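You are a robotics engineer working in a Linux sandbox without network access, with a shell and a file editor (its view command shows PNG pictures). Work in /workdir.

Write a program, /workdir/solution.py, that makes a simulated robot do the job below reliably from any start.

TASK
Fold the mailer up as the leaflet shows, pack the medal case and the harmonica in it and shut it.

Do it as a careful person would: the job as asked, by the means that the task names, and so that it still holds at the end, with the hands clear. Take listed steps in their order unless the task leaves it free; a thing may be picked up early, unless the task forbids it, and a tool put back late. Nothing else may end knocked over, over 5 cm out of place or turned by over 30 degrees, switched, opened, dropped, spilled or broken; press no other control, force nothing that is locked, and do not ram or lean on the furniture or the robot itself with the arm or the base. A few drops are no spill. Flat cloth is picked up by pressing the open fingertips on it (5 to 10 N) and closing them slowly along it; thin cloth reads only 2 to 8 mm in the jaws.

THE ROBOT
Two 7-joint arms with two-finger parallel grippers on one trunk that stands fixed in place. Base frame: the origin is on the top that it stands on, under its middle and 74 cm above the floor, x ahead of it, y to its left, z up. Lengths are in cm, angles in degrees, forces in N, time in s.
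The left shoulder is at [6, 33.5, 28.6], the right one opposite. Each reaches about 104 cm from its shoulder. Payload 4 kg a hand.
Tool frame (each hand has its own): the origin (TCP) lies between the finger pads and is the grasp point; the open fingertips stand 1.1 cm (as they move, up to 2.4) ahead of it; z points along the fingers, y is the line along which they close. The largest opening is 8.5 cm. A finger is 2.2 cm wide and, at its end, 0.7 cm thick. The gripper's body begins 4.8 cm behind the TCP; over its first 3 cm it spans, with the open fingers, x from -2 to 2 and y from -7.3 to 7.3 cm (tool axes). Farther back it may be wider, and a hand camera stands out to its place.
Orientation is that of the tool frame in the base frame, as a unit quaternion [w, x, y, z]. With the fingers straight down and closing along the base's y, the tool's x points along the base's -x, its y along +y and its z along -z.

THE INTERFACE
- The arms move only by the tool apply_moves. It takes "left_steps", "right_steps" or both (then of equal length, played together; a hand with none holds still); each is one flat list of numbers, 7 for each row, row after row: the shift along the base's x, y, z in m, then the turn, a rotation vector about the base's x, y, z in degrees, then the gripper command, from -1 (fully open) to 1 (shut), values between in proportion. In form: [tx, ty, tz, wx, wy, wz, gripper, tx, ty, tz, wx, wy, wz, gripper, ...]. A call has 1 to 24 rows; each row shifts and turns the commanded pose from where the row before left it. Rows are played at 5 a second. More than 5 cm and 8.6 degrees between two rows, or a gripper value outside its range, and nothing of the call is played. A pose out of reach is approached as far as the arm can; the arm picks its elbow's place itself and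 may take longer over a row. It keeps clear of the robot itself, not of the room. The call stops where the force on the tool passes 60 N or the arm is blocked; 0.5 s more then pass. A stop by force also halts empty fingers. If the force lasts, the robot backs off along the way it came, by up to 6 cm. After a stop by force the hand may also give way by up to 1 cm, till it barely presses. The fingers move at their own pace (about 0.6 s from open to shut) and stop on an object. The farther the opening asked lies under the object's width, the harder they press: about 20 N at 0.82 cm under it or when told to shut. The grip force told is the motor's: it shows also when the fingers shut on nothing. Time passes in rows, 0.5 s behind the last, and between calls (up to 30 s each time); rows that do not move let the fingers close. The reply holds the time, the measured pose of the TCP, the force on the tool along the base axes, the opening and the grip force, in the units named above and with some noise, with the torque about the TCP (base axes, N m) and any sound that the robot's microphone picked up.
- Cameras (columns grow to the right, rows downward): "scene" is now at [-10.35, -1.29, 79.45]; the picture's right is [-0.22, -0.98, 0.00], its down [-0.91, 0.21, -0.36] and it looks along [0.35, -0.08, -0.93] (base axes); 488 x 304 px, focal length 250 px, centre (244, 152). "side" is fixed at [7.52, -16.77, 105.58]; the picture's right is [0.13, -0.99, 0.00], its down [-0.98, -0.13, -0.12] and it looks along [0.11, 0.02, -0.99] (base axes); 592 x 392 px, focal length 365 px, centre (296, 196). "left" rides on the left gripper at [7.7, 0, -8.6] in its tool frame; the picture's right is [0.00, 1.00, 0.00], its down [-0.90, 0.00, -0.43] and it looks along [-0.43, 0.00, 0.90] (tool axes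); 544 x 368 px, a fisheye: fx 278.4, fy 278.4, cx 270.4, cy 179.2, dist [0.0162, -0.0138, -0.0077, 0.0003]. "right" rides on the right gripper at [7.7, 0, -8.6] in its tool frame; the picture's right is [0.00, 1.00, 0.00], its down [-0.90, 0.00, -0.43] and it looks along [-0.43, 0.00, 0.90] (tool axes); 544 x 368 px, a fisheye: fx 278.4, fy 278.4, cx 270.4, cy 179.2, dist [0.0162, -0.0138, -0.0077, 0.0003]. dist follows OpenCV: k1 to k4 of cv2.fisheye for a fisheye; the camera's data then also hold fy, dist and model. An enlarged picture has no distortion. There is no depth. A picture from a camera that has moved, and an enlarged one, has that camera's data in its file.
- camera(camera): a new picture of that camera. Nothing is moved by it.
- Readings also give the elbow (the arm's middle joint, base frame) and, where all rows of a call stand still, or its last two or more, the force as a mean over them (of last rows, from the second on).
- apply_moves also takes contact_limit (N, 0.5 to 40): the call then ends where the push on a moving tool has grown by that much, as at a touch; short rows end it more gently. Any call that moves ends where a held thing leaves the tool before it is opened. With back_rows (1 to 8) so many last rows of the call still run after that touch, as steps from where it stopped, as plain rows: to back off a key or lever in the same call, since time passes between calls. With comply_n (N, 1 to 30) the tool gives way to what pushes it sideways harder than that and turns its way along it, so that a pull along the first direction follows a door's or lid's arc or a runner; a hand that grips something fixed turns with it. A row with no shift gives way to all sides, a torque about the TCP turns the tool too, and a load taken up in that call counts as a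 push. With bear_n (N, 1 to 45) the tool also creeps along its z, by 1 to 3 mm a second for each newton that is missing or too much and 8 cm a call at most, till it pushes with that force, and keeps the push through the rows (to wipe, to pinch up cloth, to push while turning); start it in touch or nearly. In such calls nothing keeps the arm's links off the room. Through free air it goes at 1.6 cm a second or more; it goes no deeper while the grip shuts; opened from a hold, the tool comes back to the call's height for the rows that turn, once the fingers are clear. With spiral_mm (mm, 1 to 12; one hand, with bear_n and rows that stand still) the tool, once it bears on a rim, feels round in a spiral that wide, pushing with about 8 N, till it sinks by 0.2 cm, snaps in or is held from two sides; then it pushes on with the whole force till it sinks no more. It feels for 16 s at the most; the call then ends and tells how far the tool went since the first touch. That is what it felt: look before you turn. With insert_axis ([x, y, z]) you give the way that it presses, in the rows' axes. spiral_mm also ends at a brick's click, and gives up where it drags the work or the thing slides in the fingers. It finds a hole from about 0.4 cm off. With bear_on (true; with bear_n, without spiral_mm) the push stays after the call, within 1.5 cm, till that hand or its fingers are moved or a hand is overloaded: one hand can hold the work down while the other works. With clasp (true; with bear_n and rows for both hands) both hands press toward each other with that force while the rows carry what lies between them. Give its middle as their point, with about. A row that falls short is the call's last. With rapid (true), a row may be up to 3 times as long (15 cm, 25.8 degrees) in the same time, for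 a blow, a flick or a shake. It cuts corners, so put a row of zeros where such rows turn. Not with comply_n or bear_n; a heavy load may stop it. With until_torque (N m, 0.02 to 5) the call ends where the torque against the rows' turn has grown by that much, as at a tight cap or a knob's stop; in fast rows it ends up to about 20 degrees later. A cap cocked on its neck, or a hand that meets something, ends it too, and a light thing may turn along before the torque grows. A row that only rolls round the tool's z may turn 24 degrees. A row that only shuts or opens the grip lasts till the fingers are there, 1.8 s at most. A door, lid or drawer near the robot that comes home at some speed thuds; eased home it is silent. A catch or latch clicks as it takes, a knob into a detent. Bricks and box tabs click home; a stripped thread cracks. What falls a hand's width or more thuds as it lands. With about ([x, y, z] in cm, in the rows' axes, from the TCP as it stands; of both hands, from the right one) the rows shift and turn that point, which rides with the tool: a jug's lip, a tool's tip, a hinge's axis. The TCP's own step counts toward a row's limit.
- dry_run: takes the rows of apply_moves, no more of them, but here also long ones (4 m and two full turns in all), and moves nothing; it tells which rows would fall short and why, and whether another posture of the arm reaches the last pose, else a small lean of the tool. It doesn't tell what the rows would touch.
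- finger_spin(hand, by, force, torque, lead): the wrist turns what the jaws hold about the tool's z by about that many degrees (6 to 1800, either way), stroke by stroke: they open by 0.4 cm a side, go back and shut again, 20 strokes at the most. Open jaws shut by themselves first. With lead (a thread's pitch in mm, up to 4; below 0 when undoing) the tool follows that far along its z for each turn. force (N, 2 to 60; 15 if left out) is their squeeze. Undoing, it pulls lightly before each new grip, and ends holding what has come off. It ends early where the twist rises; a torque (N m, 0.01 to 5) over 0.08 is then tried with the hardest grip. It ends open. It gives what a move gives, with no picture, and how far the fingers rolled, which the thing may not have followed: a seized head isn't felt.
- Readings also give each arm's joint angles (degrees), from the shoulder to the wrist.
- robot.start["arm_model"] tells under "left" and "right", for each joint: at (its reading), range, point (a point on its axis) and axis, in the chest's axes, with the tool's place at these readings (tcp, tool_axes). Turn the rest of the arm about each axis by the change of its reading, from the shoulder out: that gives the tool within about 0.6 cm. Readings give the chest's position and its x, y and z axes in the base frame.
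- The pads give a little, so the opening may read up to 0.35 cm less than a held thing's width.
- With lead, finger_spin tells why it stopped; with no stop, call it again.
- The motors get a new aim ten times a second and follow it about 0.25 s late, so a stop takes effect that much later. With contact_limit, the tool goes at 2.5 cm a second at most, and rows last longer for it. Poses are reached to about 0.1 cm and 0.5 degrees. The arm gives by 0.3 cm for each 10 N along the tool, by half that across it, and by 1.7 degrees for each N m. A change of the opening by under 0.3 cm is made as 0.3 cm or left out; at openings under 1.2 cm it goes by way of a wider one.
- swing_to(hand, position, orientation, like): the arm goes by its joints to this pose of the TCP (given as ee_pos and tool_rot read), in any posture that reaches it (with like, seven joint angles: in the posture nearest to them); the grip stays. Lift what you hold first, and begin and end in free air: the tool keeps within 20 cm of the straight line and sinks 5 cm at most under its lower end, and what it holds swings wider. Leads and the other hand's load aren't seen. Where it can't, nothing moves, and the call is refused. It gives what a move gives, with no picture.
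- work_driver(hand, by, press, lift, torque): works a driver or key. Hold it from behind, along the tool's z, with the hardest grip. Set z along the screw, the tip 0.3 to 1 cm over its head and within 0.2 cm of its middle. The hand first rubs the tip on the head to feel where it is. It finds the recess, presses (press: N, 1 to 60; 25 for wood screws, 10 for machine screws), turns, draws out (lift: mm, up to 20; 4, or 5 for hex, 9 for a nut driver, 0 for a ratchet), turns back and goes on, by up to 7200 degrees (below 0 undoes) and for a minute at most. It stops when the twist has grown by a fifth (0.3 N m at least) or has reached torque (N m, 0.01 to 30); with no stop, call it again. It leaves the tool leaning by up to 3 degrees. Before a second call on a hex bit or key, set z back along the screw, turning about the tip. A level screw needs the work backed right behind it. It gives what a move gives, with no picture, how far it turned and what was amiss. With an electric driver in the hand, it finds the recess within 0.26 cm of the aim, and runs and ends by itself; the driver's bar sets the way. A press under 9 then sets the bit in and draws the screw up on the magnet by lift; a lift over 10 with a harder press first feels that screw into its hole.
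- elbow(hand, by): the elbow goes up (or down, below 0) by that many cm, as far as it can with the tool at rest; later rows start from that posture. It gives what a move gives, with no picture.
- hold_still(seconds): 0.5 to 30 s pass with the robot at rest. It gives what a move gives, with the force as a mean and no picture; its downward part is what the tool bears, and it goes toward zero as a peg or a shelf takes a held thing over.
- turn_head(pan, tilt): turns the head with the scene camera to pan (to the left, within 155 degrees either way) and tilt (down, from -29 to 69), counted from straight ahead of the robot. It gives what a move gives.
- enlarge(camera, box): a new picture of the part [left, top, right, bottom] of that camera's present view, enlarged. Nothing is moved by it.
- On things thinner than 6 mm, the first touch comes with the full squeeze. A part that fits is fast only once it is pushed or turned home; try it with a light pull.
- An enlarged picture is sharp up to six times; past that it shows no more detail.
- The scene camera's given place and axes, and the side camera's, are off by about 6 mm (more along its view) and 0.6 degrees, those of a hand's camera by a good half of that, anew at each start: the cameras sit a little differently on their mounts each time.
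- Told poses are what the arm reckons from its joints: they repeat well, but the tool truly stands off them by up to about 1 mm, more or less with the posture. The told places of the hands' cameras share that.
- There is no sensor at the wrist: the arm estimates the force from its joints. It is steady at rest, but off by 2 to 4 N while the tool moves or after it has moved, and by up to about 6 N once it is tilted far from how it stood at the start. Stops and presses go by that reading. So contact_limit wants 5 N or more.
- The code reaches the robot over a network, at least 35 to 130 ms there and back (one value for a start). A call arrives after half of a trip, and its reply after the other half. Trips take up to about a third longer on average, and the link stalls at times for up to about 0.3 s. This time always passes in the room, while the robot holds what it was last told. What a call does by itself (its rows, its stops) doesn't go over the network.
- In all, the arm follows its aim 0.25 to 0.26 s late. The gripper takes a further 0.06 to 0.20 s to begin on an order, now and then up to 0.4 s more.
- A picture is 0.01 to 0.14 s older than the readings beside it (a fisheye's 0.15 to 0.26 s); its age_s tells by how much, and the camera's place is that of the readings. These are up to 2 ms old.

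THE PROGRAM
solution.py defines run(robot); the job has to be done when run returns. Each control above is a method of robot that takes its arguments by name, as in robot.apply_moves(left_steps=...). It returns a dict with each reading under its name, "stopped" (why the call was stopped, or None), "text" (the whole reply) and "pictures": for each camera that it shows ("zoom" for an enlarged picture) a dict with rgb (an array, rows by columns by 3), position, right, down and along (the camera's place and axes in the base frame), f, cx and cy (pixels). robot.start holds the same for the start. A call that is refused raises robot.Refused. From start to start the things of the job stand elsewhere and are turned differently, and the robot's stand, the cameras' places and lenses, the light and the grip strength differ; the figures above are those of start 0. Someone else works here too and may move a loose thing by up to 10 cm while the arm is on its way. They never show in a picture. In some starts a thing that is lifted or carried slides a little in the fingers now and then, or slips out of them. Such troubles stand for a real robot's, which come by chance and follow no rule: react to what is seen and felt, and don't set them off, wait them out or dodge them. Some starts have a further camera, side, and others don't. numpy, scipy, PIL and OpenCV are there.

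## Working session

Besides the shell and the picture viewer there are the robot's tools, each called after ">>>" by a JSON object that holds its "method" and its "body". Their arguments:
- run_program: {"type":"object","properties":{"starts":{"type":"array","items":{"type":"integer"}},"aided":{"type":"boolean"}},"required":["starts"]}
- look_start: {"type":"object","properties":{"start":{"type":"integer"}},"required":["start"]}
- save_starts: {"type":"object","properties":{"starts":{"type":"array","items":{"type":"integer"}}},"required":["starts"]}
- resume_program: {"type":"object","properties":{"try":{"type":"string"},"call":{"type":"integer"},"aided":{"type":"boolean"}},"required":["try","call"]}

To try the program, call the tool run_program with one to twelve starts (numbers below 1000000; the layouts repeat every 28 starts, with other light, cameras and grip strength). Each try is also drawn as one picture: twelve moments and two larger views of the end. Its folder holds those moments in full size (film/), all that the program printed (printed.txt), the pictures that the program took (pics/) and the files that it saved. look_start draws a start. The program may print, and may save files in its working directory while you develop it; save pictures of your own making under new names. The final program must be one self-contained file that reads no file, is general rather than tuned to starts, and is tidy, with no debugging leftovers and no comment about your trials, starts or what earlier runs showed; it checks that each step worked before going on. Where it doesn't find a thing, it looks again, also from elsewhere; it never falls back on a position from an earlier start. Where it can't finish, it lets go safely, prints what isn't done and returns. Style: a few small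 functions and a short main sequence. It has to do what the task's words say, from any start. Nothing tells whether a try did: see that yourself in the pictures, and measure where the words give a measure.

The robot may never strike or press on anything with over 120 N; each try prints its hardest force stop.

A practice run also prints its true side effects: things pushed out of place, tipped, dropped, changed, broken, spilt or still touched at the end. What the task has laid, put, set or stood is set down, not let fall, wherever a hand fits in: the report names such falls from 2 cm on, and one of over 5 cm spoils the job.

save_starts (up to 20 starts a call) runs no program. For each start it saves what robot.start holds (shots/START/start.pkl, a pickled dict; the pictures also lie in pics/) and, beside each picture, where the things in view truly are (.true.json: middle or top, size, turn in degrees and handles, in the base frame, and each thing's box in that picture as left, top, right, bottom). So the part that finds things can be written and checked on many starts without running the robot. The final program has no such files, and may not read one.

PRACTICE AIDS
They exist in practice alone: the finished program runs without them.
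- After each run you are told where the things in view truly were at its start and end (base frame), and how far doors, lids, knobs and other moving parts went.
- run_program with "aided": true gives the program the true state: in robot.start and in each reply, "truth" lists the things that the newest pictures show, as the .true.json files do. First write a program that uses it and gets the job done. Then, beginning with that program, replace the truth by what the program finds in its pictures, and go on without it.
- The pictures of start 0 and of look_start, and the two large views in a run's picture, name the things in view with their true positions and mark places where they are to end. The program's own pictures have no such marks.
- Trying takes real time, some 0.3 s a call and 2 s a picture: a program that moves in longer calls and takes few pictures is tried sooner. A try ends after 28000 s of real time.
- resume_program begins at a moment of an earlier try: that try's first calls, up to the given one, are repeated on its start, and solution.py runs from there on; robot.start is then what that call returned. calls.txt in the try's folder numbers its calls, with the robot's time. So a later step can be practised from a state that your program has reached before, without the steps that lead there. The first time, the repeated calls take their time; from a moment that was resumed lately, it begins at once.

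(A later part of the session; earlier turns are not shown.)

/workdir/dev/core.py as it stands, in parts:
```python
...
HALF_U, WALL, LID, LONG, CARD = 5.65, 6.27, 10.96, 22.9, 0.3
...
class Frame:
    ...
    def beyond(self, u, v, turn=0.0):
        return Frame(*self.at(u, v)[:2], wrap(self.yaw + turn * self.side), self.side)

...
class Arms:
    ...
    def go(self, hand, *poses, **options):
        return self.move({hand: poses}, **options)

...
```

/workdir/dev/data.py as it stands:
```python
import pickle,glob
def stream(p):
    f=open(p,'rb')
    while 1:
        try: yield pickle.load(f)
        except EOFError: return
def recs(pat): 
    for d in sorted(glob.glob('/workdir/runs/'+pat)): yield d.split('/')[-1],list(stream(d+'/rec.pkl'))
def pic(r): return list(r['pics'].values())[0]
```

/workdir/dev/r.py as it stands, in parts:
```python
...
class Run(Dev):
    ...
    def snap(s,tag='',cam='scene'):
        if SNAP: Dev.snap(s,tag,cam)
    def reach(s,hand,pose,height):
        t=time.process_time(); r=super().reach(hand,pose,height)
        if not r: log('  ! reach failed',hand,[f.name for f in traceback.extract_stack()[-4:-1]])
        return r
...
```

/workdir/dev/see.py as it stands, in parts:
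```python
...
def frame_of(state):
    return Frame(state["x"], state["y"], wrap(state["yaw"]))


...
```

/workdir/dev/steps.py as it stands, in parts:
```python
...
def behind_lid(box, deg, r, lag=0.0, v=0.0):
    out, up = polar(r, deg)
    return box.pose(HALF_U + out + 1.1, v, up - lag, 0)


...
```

```bash
cd /workdir && cat dev/steps.py
```

```text
def blend(a, b, count=12):
    return [Frame(a.x + k * (b.x - a.x), a.y + k * (b.y - a.y), a.yaw + k * wrap(b.yaw - a.yaw), a.side) for k in np.linspace(0, 1, count)]


def by_finger(pose, other_toward):
    """The pose that puts one finger's tip, not the middle, at the place; the other finger lies toward that point."""
    tip, rot, gap = pose
    return tip + np.sign(rot[:, 1] @ (other_toward - tip)) * gap / 2 * rot[:, 1], rot, gap


def drag(arms, hand, spot, shift):
    """Press the open fingertips on the card and slide it over the table; it follows only in part."""
    pose = Frame(*spot[:2], 0).of(hand).pose(0, 0, CARD, -90, gap=OPEN)
    arms.hold(hand, pose, 12, 22)
    tip, rot, gap = arms.pose(hand)
    arms.go(hand, (tip + np.append(shift, 0), rot, gap), step=1.2, bear_n=22)
    arms.lift(hand)
    arms.rest(hand)


def hold_flap(arms, hand, box):
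    pose = box.of(hand).pose(0, 19, CARD, 90, gap=OPEN)
    if not easy(hand, *pose[:2]):
        pose = unfolded(hand, pose, box.yaw - 90 * SIDE[hand])
    arms.hold(hand, pose, 9, 38)


def hold_middle(arms, hand, box):
    arms.hold(hand, own_side(box).pose(2.5 if abs(box.yaw) > 90 else 1, -6.5, CARD, 30, gap=OPEN), 12, 38)


def let_go(arms, hand, box, height=12):
    arms.lift(hand)
    arms.rest(hand, height)


def behind_lid(box, deg, r, lag=0.0, v=0.0):
    out, up = polar(r, deg)
    return box.pose(HALF_U + out + 1.1, v, up - lag, 0)


def prise_lid(arms, box):
    """Feel for the flat lid's edge and drag it up; then catch it from below, and stand lid and back wall half up."""
    arms.reach("right", behind_lid(box, 0, LONG + 0.8, v=4), 12)
    arms.go("right", behind_lid(box, 0, LONG - 1, v=4), step=0.1, contact_limit=6)
    edge = (arms.pose("right")[0] - box.at(HALF_U + 1.1, 0)) @ spin(box.yaw)[:, 0]
    arms.snap(f'edge {edge-LONG:.2f}')
    way = [behind_lid(box, a, edge - np.interp(a, (8, 30), (0.4, 0.75)), v=4) for a in (0, 0, 0, 0, 0.3, 0.6, 1, 1.5, *range(2, 31, 2))]
    arms.go("right", *way[:14], step=0.6)
    arms.snap('lid12')
    arms.go("right", *way[14:], step=0.6, go_on=True)
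    arms.snap('lid30')
    arms.go("right", *[behind_lid(box, a, edge + 0.8, v=4) for a in (30, 20, 10, 0)], step=1.6, go_on=True)
    arms.snap('lid0')
    way = [behind_lid(box, a, edge - 0.45, 1.8, 4) for a in (4.6, 4.6, *range(6, 107, 4))]
    arms.go("right", *way[:10], step=1, go_on=True)
    arms.snap('lid34')
    arms.go("right", *way[10:], step=1.6, go_on=True)
    arms.snap('lid106')
    arms.wait(8)
    arms.go("right", *way[:12:-1], raised(way[13], 8), step=3.5, go_on=True)
    arms.snap('lid')
    arms.rest("right", 24)


def own_side(box):
    """The box's frame with v toward the right of the table."""
    return Frame(box.x, box.y, box.yaw, -1 if abs(box.yaw) < 90 else 1)


def handle_pose(f, gap=0.0):
    return f.pose(-HALF_U, 5.5, 2.9, -90, gap=gap)


def at_front_wall(f, deg, r, lag=0.0, lean=-6.0, gap=4.0):
    """The outer pad's tip on the front wall, which stands at deg, so far from its crease."""
    out, up = polar(r, deg)
    return by_finger(f.pose(-HALF_U - out, 5.5, up - lag, -90, lean, gap=gap), f.at(20, 0))


def lift_front_wall(arms, f):
    """Drag the flat front wall's edge up with one pad, catch it with the pad's face, and end pinching it upright."""
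    arms.reach("right", at_front_wall(f, 0, WALL + 0.8), 10)
    arms.go("right", *[at_front_wall(f, a, WALL - 1.1) for a in (0, 0, 0, 0, 1, 2, 4, 6, *range(9, 40, 3))], step=0.6, go_on=True)
    arms.snap('fw39')
    arms.go("right", *[at_front_wall(f, a, WALL + 0.8, lag) for a, lag in ((39, 0), (28, 0), (17, 1.4))], step=1, go_on=True)
    arms.snap('fw17')
    push = [at_front_wall(f, a, WALL - np.interp(a, (20, 60), (0.4, 0)), np.interp(a, (50, 88), (1.3, 3.37)), np.interp(a, (30, 70), (-6, 0)),
                          np.interp(a, (50, 88), (4, 2))) for a in (17, 20, *range(23, 89, 5))]
    arms.go("right", *push, handle_pose(f, 0.3), *[handle_pose(f)] * 3, step=0.6, go_on=True)
    arms.snap('pinched')


def carry(arms, hand, grip, *stations):
    frames = [f for a, b in zip(stations, stations[1:]) for f in blend(a, b)]
    return arms.insist(hand, *map(grip, frames), step=1.5, turn=5, go_on=False)


def let_go_of_front_wall(arms, f):
    way = [at_front_wall(f, a, r, lean=0, gap=gap) for a, r, gap in ((86, 2.9, 1.5), (60, 3.3, 5), (24, 7, 5))]
    arms.insist("right", *way, step=1.5, go_on=False)
    arms.rest("right")


def crease_front_wall(arms, box):
    """Fold the front wall far past upright, so that it stays up when it springs back."""
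    f = box.beyond(0, -4)
    way = [at_front_wall(f, a, r, lean=0) for a, r in ((18, 7.2), (28, 4.6), (60, 4.2), (86, 5.1), (105, 5.2), (125, 5.2), (141, 5), (150, 5))]
    arms.reach("left", way[0], 10)
    arms.go("left", *way[1:], step=0.7, go_on=True)
    arms.wait(11)
    arms.snap('fw over')
    arms.go("left", *way[:2:-1], *[at_front_wall(f, 55, 5, lag, 0) for lag in (0, -6)], step=1.2, go_on=True)
    arms.snap('fw')
    arms.rest("left")


def crease_back_wall(arms, box, start):
    """Take the lid over by its edge, and press the back wall far past upright from behind."""
    up = [behind_lid(box, a, LONG - 0.4, 1.8) for a in np.arange(start, 121, 4)]
    over = [behind_lid(box, *p) for p in ((122, 16), (122, 7.5), (135, 6.6), (146.5, 6))]
    arms.reach("left", behind_lid(box, start, LONG + 1.3, 1.8), 12 if start == 0 else 26)
    arms.go("left", *up, *over, step=1.6, go_on=True)
    arms.wait(11)
    arms.snap('bw over')
    arms.go("left", *over[::-1], *[behind_lid(box, a, LONG - 0.4, 1.8) for a in range(120, 69, -10)], behind_lid(box, 70, 29), step=2, go_on=True)
    arms.snap('bw')
    arms.rest("left", 27)


def by_the_front(box, pose, slant):
    """Two poses on the way down to this one that keep the hand off the upright lid."""
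    return [(np.append(pose[0][:2], z) + box.at(-by, 0) - box.at(0, 0), *pose[1:]) for by, z in ((4.5, 9), (slant, 7.8))]


def enter(arms, hand, box, pose, slant=1.3):
    front, above = by_the_front(box, pose, slant)
    return arms.reach(hand, front, OVER_LID) and arms.go(hand, above, pose, step=2.5, go_on=True)


def leave(arms, hand, box, slant=1.3):
    arms.insist(hand, *by_the_front(box, arms.pose(hand), slant)[::-1], step=2.5, go_on=False)
    arms.rest(hand, OVER_LID)


def hold_floor(arms, hand, box):
    enter(arms, hand, box, box.of(hand).pose(-2.3, 9.3, CARD + 0.5, 180, 7.5, gap=OPEN))
    arms.press(hand, 38)


EAR_WAY = [(-3.3, 16), (-3.3, 13.1), (-1.25, 13.1), (1, 12.9), (2.5, 11.5), (3.4, 9.6), (4, 7.7), (3.3, 6.0), (2.3, 5.4)]


def ear_pose(hand, box, end, inward, v, z=2.9):
    """A shut finger by the front (end -1) or back (end 1) ear; at the back the hand leans out, under the lid's wing."""
    f = box.of(hand)
    if end > 0:
        return unfolded(hand, f.pose(5.8 - inward, v, z, 180, 0, 58), box.yaw, int(np.interp(inward, (-2, 2), (-16, 0))))
    return unfolded(hand, f.pose(inward - 5.8, v + 0.6, z, 180), box.yaw, -3)


def fold_ear(arms, hand, box, end):
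    """Fold the ear far in; then stroke its top edge inward, which sets its wall upright again."""
    way = [ear_pose(hand, box, end, *p) for p in EAR_WAY]
    arms.reach(hand, way[0], 13)
    arms.go(hand, *way[1:], step=1, go_on=True)
    arms.snap('ear155')
    arms.wait(8)
    arms.go(hand, *way[:4:-1], *[ear_pose(hand, box, end, *p) for p in ((3.4, 12), (3.4, 12, 8.5), (2.1, 8, 8.5))], step=1.5, go_on=True)
    low = 5.85 + 0.1 * end
    arms.go(hand, *[ear_pose(hand, box, end, d, 8, z) for d, z in [(2.1, low + 0.55)] * 2 + [(3.9, low)] * 2], step=0.5, go_on=True)
    arms.go(hand, ear_pose(hand, box, end, 3.9, 8, 8.5), ear_pose(hand, box, end, 2.2, 16, 8.5), go_on=True)
    arms.snap('ear')
    arms.rest(hand)


def edge_pose(crease, length, deg, lag=0.0):
    """The outer pad at the edge of a flap that stands at deg; the crease's frame points out along the flat flap."""
    out, up = polar(length, deg)
    return by_finger(crease.pose(out, 0, up - lag, 90, 6, gap=4), crease.at(-20, 0))


def prise_inner_wall(arms, hand, box):
    """Drag the flat flap's edge up with the pad, let it spring back, and bend it farther with the pad's face."""
    crease = box.of(hand).beyond(0.6, 16.03, 90)
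    arms.reach(hand, edge_pose(crease, WALL + 0.8, 0), 10)
    arms.go(hand, *[edge_pose(crease, WALL - 1.1, a) for a in (0, 0, 0, 0, 1, 2, 4, 6, *range(9, 52, 3))], step=0.6, go_on=True)
    arms.snap('p1')
    arms.go(hand, *[edge_pose(crease, WALL + 0.8, *p) for p in ((51, 0), (28, 0), (8, 0.8))], step=1, go_on=True)
    arms.go(hand, *[edge_pose(crease, WALL - 0.5, a, np.interp(a, (40, 65), (0.65, 1.6))) for a in (8, 8, 10, *range(15, 71, 5))], step=0.6, go_on=True)
    arms.snap('p3')
    arms.go(hand, *[edge_pose(crease, WALL + 0.8, a, 1.6) for a in (70, 50, 25)], step=1.5, go_on=True)
    arms.snap('p4')
    arms.rest(hand)


def straddle(hand, box, inner, inner_z, outer, outer_z):
    """The two pads' tips at these distances from the box's middle and these heights."""
    lean, gap = azimuth((outer - inner, inner_z - outer_z)), np.hypot(outer - inner, inner_z - outer_z)
    return unfolded(hand, box.of(hand).pose(-0.3, (inner + outer) / 2, (inner_z + outer_z) / 2, 180, 0, lean, gap), box.yaw, -9)


SCOOP_WAY = [(23.5, 0.7, 10), (22.4, 0.7, 10), (21.4, 1.6, 14), (20.3, 3.1, 18), (19.1, 5.3, 18), (17.2, 6.9, 12)]
RAISE_WAY = [(14.9, 8.4, 15.5, 8.4), (12.5, 9.3, 14, 9.3), (10, 9.4, 13, 9.4), (7.3, 8.7, 11.5, 8.7), (5.8, 8.2, 8.45, 7.6)]
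CRUSH_WAY = [(5.7, 7.8, 8.45, 7.1), (5.6, 7.2, 8.2, 6.6), (5.4, 6.7, 7.9, 6.25), *[(5.2, 6.7, 7.7, 6.25)] * 3]
STRADDLE_WAY = [(5.8, 6.75, 8.35, 7.15), (5.8, 6.7, 13, 7.3), (5.8, 6.7, 13, 5.4), (5.6, 6.6, 9.6, 5.9), (7.9, 6.7, 9.6, 6.3), (7.9, 5.1, 9.6, 5.1)]
WIPE_WAY = [(7.4, 3.5, 9.6, 3.5), (6.9, 0.9, 9.7, 0.9), (8.1, 0.9, 9.6, 0.9)]
PINCH_WAY = [(8.62, 0.9, 9.38, 0.9), *[(9, 0.9, 9, 0.9)] * 4, (9, 0.5, 9, 0.5), *[(7.3, 0.8, 10.7, 0.8)] * 3, (7.3, 8, 10.7, 8)]


def keep_lid_back(arms, hand, box):
    """Lean the holding hand on the lid, whose wing would else catch the side as that comes up."""
    tip, rot, gap = arms.pose(hand)
    arms.go(hand, (tip, turned_by(*6 * spin(box.yaw)[:, 1]) @ rot, gap), turn=1.2, bear_n=32, bear_on=True)


def roll_side(arms, hand, box):
    """Scoop the side up, crush its top creases, and wipe the inner wall down inside."""
    scoop = [unfolded(hand, box.of(hand).pose(-0.3, v, z, 180, 0, lean), box.yaw, -9) for v, z, lean in SCOOP_WAY]
    arms.reach(hand, scoop[0], 5)
    arms.go(hand, *scoop[1:], *[straddle(hand, box, *p) for p in RAISE_WAY], step=1, go_on=True)
    arms.snap('up')
    for part in CRUSH_WAY, STRADDLE_WAY, WIPE_WAY:
        for p in part:
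            arms.insist(hand, straddle(hand, box, *p), step=0.5)
        arms.snap('part')


def seat_tabs(arms, hand, box):
    """Pinch the double wall, which brings its tabs over their slots, and press on its top."""
    for p in PINCH_WAY:
        arms.insist(hand, straddle(hand, box, *p), step=0.5 if p[1] < 8 else 1.5)
    arms.snap('pinched')
    arms.go(hand, *[straddle(hand, box, 8.9, z, 8.9, z) for z in (8, 8, 8, 8, 6.9, 6.1, 6.1, 6.1, 8.5)], step=0.4, go_on=True)
    arms.snap('seated')


def side_grip(box, gap=0.0, z=0.9):
    return box.of("right").pose(-2.5, 9.0, z, 180, 4, gap=gap)


def take_wall(arms, hand, box):
    enter(arms, hand, box, side_grip(box, 3.4))
    arms.go(hand, *[side_grip(box)] * 4, go_on=True)


def let_go_of_wall(arms, hand, box):
    arms.lift(hand, 0.6)
    arms.insist(hand, *[side_grip(box, 3, 1.2)] * 3, go_on=False)
    leave(arms, hand, box)
```

```bash
cd /workdir && cat dev/lid.py dev/main.py dev/r.py dev/x.py
```

```text
def on_lid(deg, along, ahead=0.0):
    """u and z of a point so far up the lid, which stands at deg, and so far in front of it."""
    cos, sin = polar(1, deg)
    return HALF_U + along * cos - ahead * sin, WALL + 0.15 + along * sin + ahead * cos


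def wing_pose(f, lid, v, front, rear=-2.0):
    """The hand level from the side, its camera below and its pads so far in front of the lid."""
    u, z = on_lid(lid, 7.6, (front + rear) / 2)
    (du, dz), (cos, sin) = polar(1, lid), polar(1, 6)
    inward, along = f.at(0, -1) - f.at(0, 0), f.at(du, 0, dz) - f.at(0, 0)
    camera, fingers = sin * inward - cos * along, cos * inward + sin * along
    return f.at(u, v, z), np.column_stack([camera, np.cross(fingers, camera), fingers]), front - rear


WING_WAY = [(17, -2), (12, -2), (11.8, 0.8), (10.7, 2.9), (8.9, 3.7), (7, 3.6), (6.1, 2.8), (6.3, 1.2, -1.2)]


def half_level(f):
    return f.pose(3, 30, 20, 90, 0, 45)


def hem_pose(f, lid):
    return wing_pose(f, lid, 6.3, 0.15, 0.15)


def hem_wing(arms, hand, box, lid):
    """Fold the wing right over and pinch it flat to the lid, so that it springs back only to a little past square."""
    f = box.of(hand)
    arms.swing_aside(hand)
    arms.glide(hand, half_level(f))
    arms.call("elbow", hand=hand, by=40)
    arms.glide(hand, raised(wing_pose(f, lid, 24, -2), 4))
    arms.go(hand, *[wing_pose(f, lid, *p) for p in WING_WAY], step=1)
    arms.insist(hand, *[hem_pose(f, lid)] * 4)
    arms.snap('hem')


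def let_go_of_wing(arms, hand, box, lid):
    f = box.of(hand)
    arms.insist(hand, *[wing_pose(f, lid, 6.3, 1.1, -2.2)] * 3)
    arms.snap('opened')
    arms.insist(hand, wing_pose(f, lid, 14, 1.1, -2.2), step=1)
    arms.glide(hand, raised(wing_pose(f, lid, 24, 1.1, -2.2), 5), half_level(f), aside(hand))
    arms.snap('wing done')


def tuck_pose(box, lid, deg, r=3.6):
    """An upright finger's edge on the tuck, which is folded by deg."""
    u, z = on_lid(lid, LID + polar(r, deg)[0], polar(r, deg)[1])
    return box.pose(u - 1.25, 3, z, 0)


def shut_lid(arms, eye, box, lid):
    """The left hand steers the lid by its hem, while the right one folds the tuck, guides it in and keeps the lid down."""
    f = box.of("left")
    arms.insist("left", *[hem_pose(f, a) for a in np.linspace(lid, 145, 12)], step=1)
    arms.snap('145')
    eye.expect({"lid": 55})
    arms.reach("right", raised(tuck_pose(box, 145, 0, 3), 3), 22)
    arms.go("right", *[tuck_pose(box, 145, a) for a in (0, 20, 40, 55, 70, 85, 95, 105, 115)], step=1, go_on=True)
    arms.snap('tuck')
    way = [(149, 116), (153, 114), (157, 107)]
    arms.move({"left": [hem_pose(f, a) for a, _ in way], "right": [tuck_pose(box, *p, 3) for p in way]}, step=0.5, go_on=True)
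    arms.snap('in')
    u, z = on_lid(157, 9, -0.15)
    arms.go("right", *[box.pose(*p, 0) for p in ((-8, 3, 9), (-8, 1, 13), (u - 1.1, 0, 13), (u - 1.1, 0, z + 0.9))], step=2, go_on=True)
    arms.snap('on top')
    let_go_of_wing(arms, "left", box, 157)


def press_lid(arms, box):
    arms.go("right", box.pose(-3.8, 0, 6.2, 0), step=0.4)
    arms.wait(6)
    arms.go("right", box.pose(-3.8, 0, 12, 0), step=1)
    arms.rest("right")


def clear_arms(arms):
    for hand in SIDE:
        arms.swing_aside(hand)


def drag_to(arms, eye, x, y, lid_up=False):
    for _ in tries("the blank cannot be brought before the robot", 9):
        box = eye.box()
        shift = vec(x - box.x, y - box.y)
        if abs(shift[0]) < 1.5 and abs(shift[1]) < 2.5:
            return
        spot = box.at(0.3, -3) if lid_up else vec(max(box.x, 13), box.y)
        shift *= min(1 if lid_up else 1.25, 18 / np.linalg.norm(shift))
        drag(arms, "right" if box.y > 0 else "left", spot, shift)
        eye.box(Frame(*(box.at(0, 0)[:2] + 0.7 * shift), box.yaw))


def hold_down(arms, eye, hand, take, release):
    """Have the hand hold the mailer, and take it anew if it had been moved in the meantime."""
    for _ in tries("the mailer cannot be held down"):
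        before = eye.box()
        take(arms, hand, before)
        box = eye.box()
        if box.near(before, 1.5, 6):
            return box
        release(arms, hand, before)


def stand_lid_up(arms, eye):
    box = hold_down(arms, eye, "left", hold_flap, let_go)
    for _ in tries("the lid cannot be lifted"):
        prise_lid(arms, box)
        eye.mailer.update(back=50, lid=6)
        if eye.angle("back", 0, 80) > 35:
            break
    let_go(arms, "left", box, 16)


def bring_by_front_wall(arms, eye, work):
    """Lift the front wall, and by it as a handle turn the blank to the work place, its lid away from the robot."""
    for _ in tries("the blank cannot be taken by its front wall"):
        f = own_side(hold_down(arms, eye, "left", hold_middle, let_go))
        lift_front_wall(arms, f)
        let_go(arms, "left", f)
        eye.mailer.update(front=88)
        if eye.angle("front", 0, 100) > 70:
            stations = [own_side(eye.box())] + [Frame(max(work.x + 0.5, 20), 5.65, 90, f.side)] * (abs(f.yaw) > 90)
            f = Frame(work.x, work.y, work.yaw, f.side)
            carry(arms, "right", handle_pose, *stations, f)
        let_go_of_front_wall(arms, f)
        eye.mailer.update(front=45)
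        if eye.box(f, {"front": (0, 80)}).near(work, 2, 6) and eye.mailer["front"] > 25:
            return


def raise_walls(arms, eye):
    box = hold_down(arms, eye, "right", hold_flap, let_go)
    for _ in tries("the front wall does not stay up"):
        crease_front_wall(arms, box)
        eye.mailer.update(front=85)
        if eye.angle("front", 30) > 80:
            break
    for _ in tries("the back wall does not stay up"):
        crease_back_wall(arms, eye.box(), max(eye.mailer.get("back", 0) - 3, 0))
        eye.mailer.update({"back": 88, "lid": 9, **{f"{side} {end} ear": -8 for side in SIDE for end in ("front", "back")}})
        if eye.angle("back", 0) > 80:
            break
    let_go(arms, "right", box)


def build_side(arms, eye, hand):
    for end, name in (1, "back"), (-1, "front"):
        for _ in tries(f"the {hand} {name} ear is not folded in"):
            fold_ear(arms, hand, eye.box(), end)
            if eye.angle(f"{hand} {name} ear") > 80:
                break
    for _ in tries(f"the {hand} side cannot be lifted"):
        prise_inner_wall(arms, hand, eye.box())
        if eye.angle(f"{hand} inner", 0, 60) > 11:
            break
    box, arms.heard = eye.box(), ""
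    roll_side(arms, hand, box)
    for _ in tries(f"the {hand} side's tabs do not click home"):
        seat_tabs(arms, hand, box)
        if "click" in arms.heard:
            break
    eye.mailer.update({f"{hand} {name}": 90 for name in ("outer", "top", "inner")})
    arms.rest(hand)


def build_sides(arms, eye, x):
    hold_down(arms, eye, "left", hold_floor, leave)
    build_side(arms, eye, "right")
    leave(arms, "left", eye.box())
    keep_lid_back(arms, "right", hold_wall(arms, eye, Frame(x, -3, -15)))
    build_side(arms, eye, "left")
    arms.lift("right", 0.6)
    carry(arms, "right", side_grip, eye.box(), Frame(x, 0, 0))
    let_go_of_wall(arms, "right", Frame(x, 0, 0))
    eye.box(Frame(x, 0, 0))


def hold_wall(arms, eye, target):
    """The right hand takes the box by its finished wall, slides it to the target and holds it down there."""
    box = hold_down(arms, eye, "right", take_wall, let_go_of_wall)
    carry(arms, "right", side_grip, box, target)
    arms.press("right", 30)
    return eye.box(target)


def fold_wing(arms, hand, box, lid):
    for _ in tries(f"the {hand} wing is not folded"):
        hem_wing(arms, hand, box, lid)
        if 0.35 < arms.opening(hand) < 1.2:
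            return arms.wait(8)
        let_go_of_wing(arms, hand, box, lid)


def close_box(arms, eye, middle):
    box = hold_wall(arms, eye, middle)
    eye.mailer.update(back=90)
    lid = 90 + eye.angle("lid", -15, 35)
    fold_wing(arms, "left", box, lid)
    eye.mailer["left wing"] = 170
    let_go_of_wall(arms, "right", box)
    fold_wing(arms, "right", box, lid)
    let_go_of_wing(arms, "right", box, lid)
    eye.mailer.update({"right wing": 100})
    shut_lid(arms, eye, box, lid)
    eye.mailer.update({"left wing": 92, "right wing": 92, "lid": 90, "tuck": 90})
    for _ in tries("the lid does not stay shut"):
        press_lid(arms, box)
        arms.glide("left", raised(half_level(box), 12))
        eye.box(creases={"lid": (0, 96)}, camera="left")
        arms.glide("left", aside("left"))
        if eye.mailer["lid"] > 83:
            return
        arms.reach("right", box.pose(-3.8, 0, 15, 0), 22)


def do_job(arms, eye):
    clear_arms(arms)
    turned = abs(eye.survey().yaw) > 90
    for item in SIZE:
        packing_grip(arms, eye, item, turned)
    x = min(21.5, arms.room - 3)
    drag_to(arms, eye, *((min(20, arms.room - 4), 0) if turned else (arms.room - 34, -7)))
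    eye.calibrate()
    if not turned:
        stand_lid_up(arms, eye)
        drag_to(arms, eye, 25, 1, lid_up=True)
    bring_by_front_wall(arms, eye, Frame(x, 3, 15))
    raise_walls(arms, eye)
    build_sides(arms, eye, x)
    for item in SIZE:
        put_in(arms, eye, item)
    close_box(arms, eye, Frame(x, 0, 0))

NAMES={'front':'front wall','back':'back wall','lid':'lid','tuck':'tuck flap'}
for _s in SIDE:
    for _a,_b in(('front ear','front ear'),('back ear','back ear'),('outer wall','outer'),('wall top','top'),('inner wall','inner'),('lid wing','wing')): NAMES[_s+' '+_b]=_s+' '+_a
import time
class DevEye(Eye):
    def picture(s,camera,bounds=None):
        p=super().picture(camera,bounds); a=s.arms
        pickle.dump(dict(n=a.n,tag=[f.name for f in traceback.extract_stack()[-5:-1]],T=dict(a.T),seen=list(a.seen),pics={camera:p},mailer=dict(s.mailer),now={k:v for k,v in a.now.items() if k not in('pictures','truth')}),REC); REC.flush()
        return p
    def box(s,guess=None,creases=None,camera='scene'):
        a=s.arms; n=a.n; b=super().box(guess,creases,camera); who=[f.name for f in traceback.extract_stack()[:-1] if f.name not in('angle','box')][-1]
        if 'mailer' in a.T:
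            t=a.box(); names=[k for k in('front','back') if s.mailer.get(k,0)>25 and k not in(creases or{})]+list(creases or{})
            errs={k:(s.mailer[k],a.T.get('mailer '+NAMES[k],{}).get('now',np.nan)) for k in names}
            bad=np.hypot(b.x-t.x,b.y-t.y)>.27 or abs(wrap(b.yaw-t.yaw))>1.2
            if VERBOSE or creases or bad and s.errors or a.n-n>1:
                log(f"#{a.n} t{a.now['t']:.0f} EYE{'!' if bad and s.errors else ''} {who} x{a.n-n} ({b.x:.1f},{b.y:.1f},{b.yaw:.1f}) err({b.x-t.x:.2f},{b.y-t.y:.2f},{wrap(b.yaw-t.yaw):.1f})",*[f'{k}={v:.0f}/{w:.0f}' for k,(v,w) in errs.items()])
        else: log(f"#{a.n} t{a.now['t']:.0f} EYE {who} x{a.n-n} ({b.x:.1f},{b.y:.1f},{b.yaw:.1f})",*[f'{k}={s.mailer[k]:.0f}' for k in creases or()])
        return b
    def told(s,what,name):
        a=s.arms; p=s.places.get(name); t=a.T.get(name)
        log(f"#{a.n} t{a.now['t']:.0f} {what} {name[:4]} ({p.x:.1f},{p.y:.1f},{p.yaw:.0f})",*[f"err({p.x-t['centre'][0]:.2f},{p.y-t['centre'][1]:.2f},{wrap(2*(p.yaw-t['yaw']))/2:.1f}) z{t['centre'][2]} tilt{t['tilt']}"] if t else [])
    def find(s,name,pictures=None):
        r=super().find(name,pictures); s.told('FIND',name); return r
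    def sees(s,name,camera,*a):
        r=super().sees(name,camera,*a); s.told(f'SEES {camera} {r}',name); return r
    def survey(s):
        r=super().survey(); log('room',s.arms.room,'stands',len(s.stands)); return r
    def calibrate(s):
        r=super().calibrate(); t=s.arms.box() if 'mailer' in s.arms.T else r
        log(f'CAL err({r.x-t.x:.2f},{r.y-t.y:.2f},{wrap(r.yaw-t.yaw):.1f})',{k:np.round(v,2).tolist() for k,v in s.errors.items()}); return r
STATE=open('state.pkl','wb'); RESUME=None; VERBOSE=False; SNAP=False; STOP=None
def traced(f):
    def g(*a,**k):
        arms=a[0] if isinstance(a[0],Arms) else None
        r=f(*a,**k)
        if arms: arms.state(f.__name__)
        if STOP==f.__name__: raise Trouble('STOP')
        return r
    return g
def _state(s,tag):
    if 'mailer' in s.T: Dev.snap(s,tag)
    else: log(f"#{s.n} t{s.now['t']:.0f}",tag)
class Run(Dev):
    quiet=True; strict=False
    state=_state; eye=None
    def call(s,name,**k):
        e=s.eye
        if e:
            if not getattr(s,'static',0) and hasattr(e,'bare'): s.static=1; pickle.dump(('static',dict(wide=e.wide,map=e.map.__dict__,bare=e.bare)),STATE)
            pickle.dump((s.n,dict(mailer=dict(e.mailer),errors=dict(e.errors),places={k:(p.x,p.y,p.yaw) for k,p in e.places.items()},stands=e.stands,room=s.room,gap=dict(s.gap),sent=dict(s.sent),T=dict(s.T))),STATE); STATE.flush()
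        return super().call(name,**k)
    def snap(s,tag='',cam='scene'):
        if SNAP: Dev.snap(s,tag,cam)
    def reach(s,hand,pose,height):
        t=time.process_time(); r=super().reach(hand,pose,height)
        if not r: log('  ! reach failed',hand,[f.name for f in traceback.extract_stack()[-4:-1]])
        return r
for _n in 'clear_arms drag_to stand_lid_up bring_by_front_wall raise_walls build_side build_sides put_in close_box packing_grip fold_wing hold_wall shut_lid'.split(): globals()[_n]=traced(globals()[_n])
def run(robot):
    arms=Run(robot); eye=arms.eye=DevEye(arms)
    if RESUME:
        S={}; f=open(f'/workdir/runs/{RESUME[0]}/state.pkl','rb')
        while f.peek(1): k,v=pickle.load(f); S[k]=v
        d=S[min(RESUME[1],max(k for k in S if k!='static'))]; eye.mailer,eye.errors,eye.stands,arms.room,arms.gap,arms.sent=[d[k] for k in('mailer','errors','stands','room','gap','sent')]
        arms.T={**d['T'],**arms.T}; eye.places={k:Frame(*v) for k,v in d['places'].items()}; arms.n=RESUME[1]; eye.expect({})
        eye.wide,eye.bare=S['static']['wide'],S['static']['bare']; eye.map=Plan.__new__(Plan); eye.map.__dict__=S['static']['map']
    try:
        do_job(arms,eye); log('DONE',arms.now['t'],'cpu',time.process_time())
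    except (Trouble,robot.Refused) as e: log('Trouble:',str(e)[:200],[f.name for f in traceback.extract_tb(e.__traceback__)])
    except Exception: log('Trouble EXC',traceback.format_exc()[-900:])

SNAP=True; RESUME=('099_start2',97)
def do_job(arms,eye):
    box=frame_of(eye.mailer)
    arms.reach("right", behind_lid(box, 0, LONG + 0.8, v=4), 12)
    arms.go("right", behind_lid(box, 0, LONG - 1, v=4), step=0.1, contact_limit=6)
    edge = (arms.pose("right")[0] - box.at(HALF_U + 1.1, 0)) @ spin(box.yaw)[:, 0]
    arms.snap(f'edge {edge-LONG:.2f}')
    P=lambda a: behind_lid(box, a, edge - 0.33, np.interp(a,(50,80),(0,1.8)), v=4)
    arms.go("right", *map(P,(0, 0, 0, 0, 0.3, 0.6, 1, 1.5,2,4,6)), step=0.6); arms.snap('a6')
    for a0 in range(6,100,10):
        arms.go("right",*map(P,range(a0+2,a0+11,2)),step=.8,go_on=True); arms.snap(f'a{a0+10} {arms.now["right_wrist_force"]}')
```

```bash
cd /workdir && cat dev/h.py dev/vt.py dev/lg dev/ls dev/chk && dev/lg | tail -30
```

```text
import pickle,sys,traceback
PATHS=open('paths.pkl','wb')
def short(n): return ''.join(w[0] if w not in ('lid','left') else {'lid':'D','left':'L'}[w] for w in n.split()[1:]).upper()
LOG=open('log.txt','w'); REC=open('rec.pkl','wb')
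def log(*a):
    print(*[np.round(x,1) if isinstance(x,(np.ndarray,float)) else x for x in a],file=LOG); LOG.flush()
class Dev(Arms):
    quiet=False; strict=True; last=[]
    def __init__(s,robot):
        super().__init__(robot); s.T={}; s.n=0; s.rec=[]; s.take(robot.start)
    def take(s,r):
        s.seen={t['name']:t for t in r.get('truth') or []} or getattr(s,'seen',{})
        s.T.update(s.seen)
    def call(s,name,**k):
        s.n+=1; r=super().call(name,**k); s.take(r)
        if name in('apply_moves','swing_to','hold_still'):
            extra=[l for l in r['text'].split('\n') if l.strip() and not l.startswith(('t:','left_','right_','chest','head pan','stops so far')) and 'joints allow' not in l]
            hs=[h for h in SIDE if h+'_steps' in k or k.get('hand')==h]
            s.last=hs or s.last
            if (extra or not s.quiet or any(abs(s.swivel(h))>85 for h in hs)) and not(len(extra)==1 and 'held thing' in extra[0]): log(f"#{s.n} t={r['t']:.0f}",*[f"{h[0]}{np.round(s.pose(h,gap=r[h+'_finger_gap'])[0],1).tolist()} F{[round(x) for x in r[h+'_wrist_force']]} g{r[h+'_finger_gap']:.1f} j{','.join(str(round(x)) for x in r[h+'_joint angles'])} sw{s.swivel(h):.0f} e{','.join(str(round(x)) for x in r[h+'_elbow'])}" for h in hs],*[e.replace('out of reach, approached as far as the arm can','OOR').replace('the force on the tool changed by as much as was asked; the commanded pose now lies on the row','touch')[:120] for e in extra])
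        return r
    def move(s,paths,**k):
        for h,ps in paths.items():
            m=min(stretch(h,p[0],p[1]) for p in ps)
            if m<25: log('  ! stretch',h,m)
        pickle.dump((s.n,paths,{h:s.pose(h) for h in SIDE},getattr(s,'st',{}),k,[f.name for f in traceback.extract_stack()[-7:-1]]),PATHS); PATHS.flush()
        ok=super().move(paths,**k)
        if not ok and s.strict and 'held thing' not in str(s.now['stopped']) and 'contact_limit' not in k: s.snap('ABORT'); raise SystemExit
        return ok
    def keep(s,tag,**k):
        r=s.call('enlarge' if 'box' in k else 'camera',**k)
        s.rec.append(dict(n=s.n,tag=tag,T=dict(s.T),seen=list(s.seen),pics=r.get('pictures'),now={k:v for k,v in s.now.items() if k not in('pictures','truth')}))
        pickle.dump(s.rec[-1],REC); REC.flush(); return r
    def snap(s,tag='',cam='scene'):
        if not(s.rec and s.rec[-1]['n']==s.n): s.keep('snap '+tag,camera=cam)
        m=s.T.get('mailer'); st={short(n):round(t['now']) for n,t in sorted(s.T.items()) if 'now' in t and n.startswith('mailer')}
        st['box']=m and (*m['centre'][:2],wrap(m['yaw']+90),m['tilt'])
        for n in('medal case','harmonica'):
            if n in s.T: st[n[:4]]=(*s.T[n]['centre'],s.T[n]['yaw'],s.T[n]['tilt'])
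        old=getattr(s,'st',{}); s.st=st
        log(f"#{s.n} t{s.now['t']:.0f}",tag,' '.join(f'{k}={v}'.replace(' ','') for k,v in st.items() if old.get(k,0)!=v),*[f"{h[0]}F{[round(x) for x in s.now[h+'_wrist_force']]}g{s.now[h+'_finger_gap']:.1f}".replace(' ','') for h in s.last if max(map(abs,s.now[h+'_wrist_force']))>3 or s.now[h+'_gripper_force']>5 and s.now[h+'_finger_gap']>.1])
    def swivel(s,h):
        p,R=s.tcp(h); e=p-30.95*R[:,2]-shoulder(h); e/=np.linalg.norm(e); up=UP-e*e[2]; up/=np.linalg.norm(up); d=vec(*s.now[h+'_elbow'])-shoulder(h)
        return SIDE[h]*np.degrees(np.arctan2(d@np.cross(up,e),d@up))
    def box(s):
        m=s.T['mailer']; return Frame(*m['centre'][:2],wrap(m['yaw']+90))
import sys,time; sys.path.insert(0,'/workdir/dev')
from data import *
import cv2
for f in ('core','model','see','eye','items'): exec(open(f'/workdir/dev/{f}.py').read())
def tbox(r):
    m=r['T']['mailer']; return Frame(*m['centre'][:2],wrap(m['yaw']+90))
NAMES={'front wall':'front','back wall':'back','lid':'lid','tuck flap':'tuck'}
for s,o in(('left','left'),('right','right')):
    for a,b in(('front ear','front ear'),('back ear','back ear'),('outer wall','outer'),('wall top','top'),('inner wall','inner'),('lid wing','wing')): NAMES[s+' '+a]=o+' '+b
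def tang(r): return {NAMES[n[7:]]:t['now'] for n,t in r['T'].items() if n.startswith('mailer ') and 'now' in t}
def show(ims,cols,scale=1):
    h=max(i.shape[0] for i in ims); w=max(i.shape[1] for i in ims)
    ims=[np.pad(i if i.ndim==3 else np.dstack([i]*3),((0,h-i.shape[0]),(0,w-i.shape[1]),(0,0))) for i in ims]; ims+=[ims[0]*0]*(-len(ims)%cols)
    im=np.vstack([np.hstack(ims[i:i+cols]) for i in range(0,len(ims),cols)])
    cv2.imwrite('/workdir/v/a.png',cv2.resize(im,None,fx=scale,fy=scale,interpolation=cv2.INTER_AREA))
def grey(e): return np.ascontiguousarray(np.dstack([((e+1)*127).astype(np.uint8)]*3))
def flip(im): return np.ascontiguousarray(im[::-1,::-1])
def label(im,t): cv2.putText(im,t,(3,16),0,.55,(0,200,255),2); return im
class FakeRobot:
    def __init__(s,now): s.start=now
def rp(r): return {**pic(r),'robot':hiding(Arms(FakeRobot(r['now'])))}
def st(b,**k): return dict(x=b.x,y=b.y,yaw=b.yaw,size=1,**k)
def corrected(picture,seen,true):
    turn=spin(true.yaw-seen['yaw'])
    return {**picture,**{a:turn@picture[a] for a in('right','down','along')},'position':true.at(0,0)+turn@(picture['position']-frame_of(seen).at(0,0))/seen['size']}
def overlay(P,s):
    c=P.card(); im=grey(c[...,0]); im[...,1]=np.clip(im[...,1]-c[...,1]*120,0,255); m=mailer_mask(P,s); m=m[...,0]-m[...,1]; im[cv2.morphologyEx((m>.5).astype(np.uint8),cv2.MORPH_GRADIENT,np.ones((2,2)))>0]=(0,0,255); return flip(im)
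#!/bin/sh
d=$(ls -d /workdir/runs/* | sort -V | tail -1); cat $d/log.txt
#!/bin/sh
# last N runs, trouble lines only
for d in $(ls -d /workdir/runs/* | sort -V | tail -${1:-1}); do echo "== $(basename $d)"; n=$(wc -l < $d/log.txt); head -n $((n-${2:-3})) $d/log.txt | grep -E "OOR|ABORT|NO CLICK|stopped|force|!|blocked|thud|Trouble" | grep -v "heard: click" | cut -c1-230; tail -${2:-3} $d/log.txt | cut -c1-260; done
#!/usr/bin/env python
import sys,glob,pickle
exec(open('/workdir/dev/geo.py').read())
def stream(p):
    f=open(p,'rb')
    while 1:
        try: yield pickle.load(f)
        except EOFError: return
AB={'FW':'front','BW':'back','D':'lid','TF':'tuck'}
for s,n in(('L','left'),('R','right')):
    for a,b in(('FE','front ear'),('BE','back ear'),('OW','outer'),('WT','top'),('IW','inner'),('DW','wing')): AB[s+a]=n+' '+b
d=sorted(glob.glob('/workdir/runs/*'+(sys.argv[1] if len(sys.argv)>1 else '')+'*'))[-1]
for n,paths,now,st,k,stack in stream(d+'/paths.pkl'):
    if not st.get('box') or not({'glide','enter','leave'}&set(stack)): continue
    C={k:v[0] for k,v in folded(Frame(*st['box'][:3]),{AB[a]:v for a,v in st.items() if a in AB}).items()}
    for h,ps in paths.items():
        worst={}; last=now[h]
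        for p in ps:
            m=int(np.linalg.norm(p[0]-last[0])/3)+1
            for i in range(m):
                for t in near(between(last,p,(i+1)/m),C,1.2,skip=('floor','left outer','right outer','left top','right top','left inner','right inner') if p[0][2]<1.2 else ()):
                    a,b=t.rsplit(' ',1); worst[a]=min(worst.get(a,9),float(b))
            last=p
        if worst: print(n+1,h[0],'>'.join(x for x in stack if x not in('run','go','move','insist','<module>'))[-44:],worst)
#101 t=226 r[34.5, 0.1, 0.2] F[1, -2, -1] g0.0 j32,44,-26,108,32,34,-68 sw18 e31,-18,59 stopped in row 14 (right hand): touch's line, as far along as the tool got
#102 t226 edge -0.03 LIW=1 LWT=-1 box=(5.9,-8.8,10.0,0) meda=(18.4,58.0,1.0,0.0,0) harm=(20.6,-46.7,1.0,-51.0,0)
#104 t230 a6 BW=3 D=3 rF[6,-1,-2]g0.0
#106 t231 a16 [5.8, -1.4, 0.0] BW=8 D=9 TF=3 rF[6,-1,0]g0.0
#108 t233 a26 [5.3, -0.6, -1.4] BW=13 D=15 TF=6 rF[5,-1,-1]g0.0
#110 t236 a36 [0.8, -0.8, 0.2] BW=0 LIW=2 LOW=-1 D=1 TF=0
#112 t237 a46 [0.9, -0.1, -0.1] 
#114 t239 a56 [1.1, -1.1, 0.1] 
#116 t241 a66 [1.4, -1.6, -0.1] LIW=1
#118 t242 a76 [1.8, -1.2, -0.8] 
#120 t244 a86 [1.2, -1.1, 0.0] 
#122 t246 a96 [1.3, -0.5, 0.5] 
#124 t247 a106 [0.4, -0.9, -0.6] 
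DONE 247.4 cpu 1.8
```

```bash
cd /workdir && cat > dev/x.py <<'EOF'

SNAP=True; RESUME=('099_start2',97)
def do_job(arms,eye):
    box=frame_of(eye.mailer)
    tuck=box.beyond(LONG-5.66,0)
    arms.reach("right", behind_lid(box, 0, LONG + 0.8, v=4), 12)
    T=lambda a,b: behind_lid(tuck, a, 5.66 - b, v=4)
    arms.go("right", *[T(a,0.9) for a in (0,0,0,0,1,2,4,6,*range(9,22,3))], step=0.6, go_on=True); arms.snap('t21')
    arms.go("right", *[T(a,0.9) for a in range(24,34,3)], step=0.6, go_on=True); arms.snap('t33')
    arms.go("right", *[T(a,-0.8) for a in (33,20,0)], step=1, go_on=True); arms.snap('t0')
    P=lambda a: behind_lid(box, a, LONG - np.interp(a,(4,30),(0.45,0.3)), np.interp(a,(50,80),(1.2,1.8)), v=4)
    arms.go("right", *map(P,(3,3,3,3.5,4,5,6)), step=0.6, go_on=True); arms.snap('a6')
    for a0 in range(6,100,10):
        arms.go("right",*map(P,range(a0+2,a0+11,2)),step=.8,go_on=True); arms.snap(f'a{a0+10} {arms.now["right_wrist_force"]}')
EOF
dev/mk model see eye items steps lid main r x
```

```text
(no output)
```

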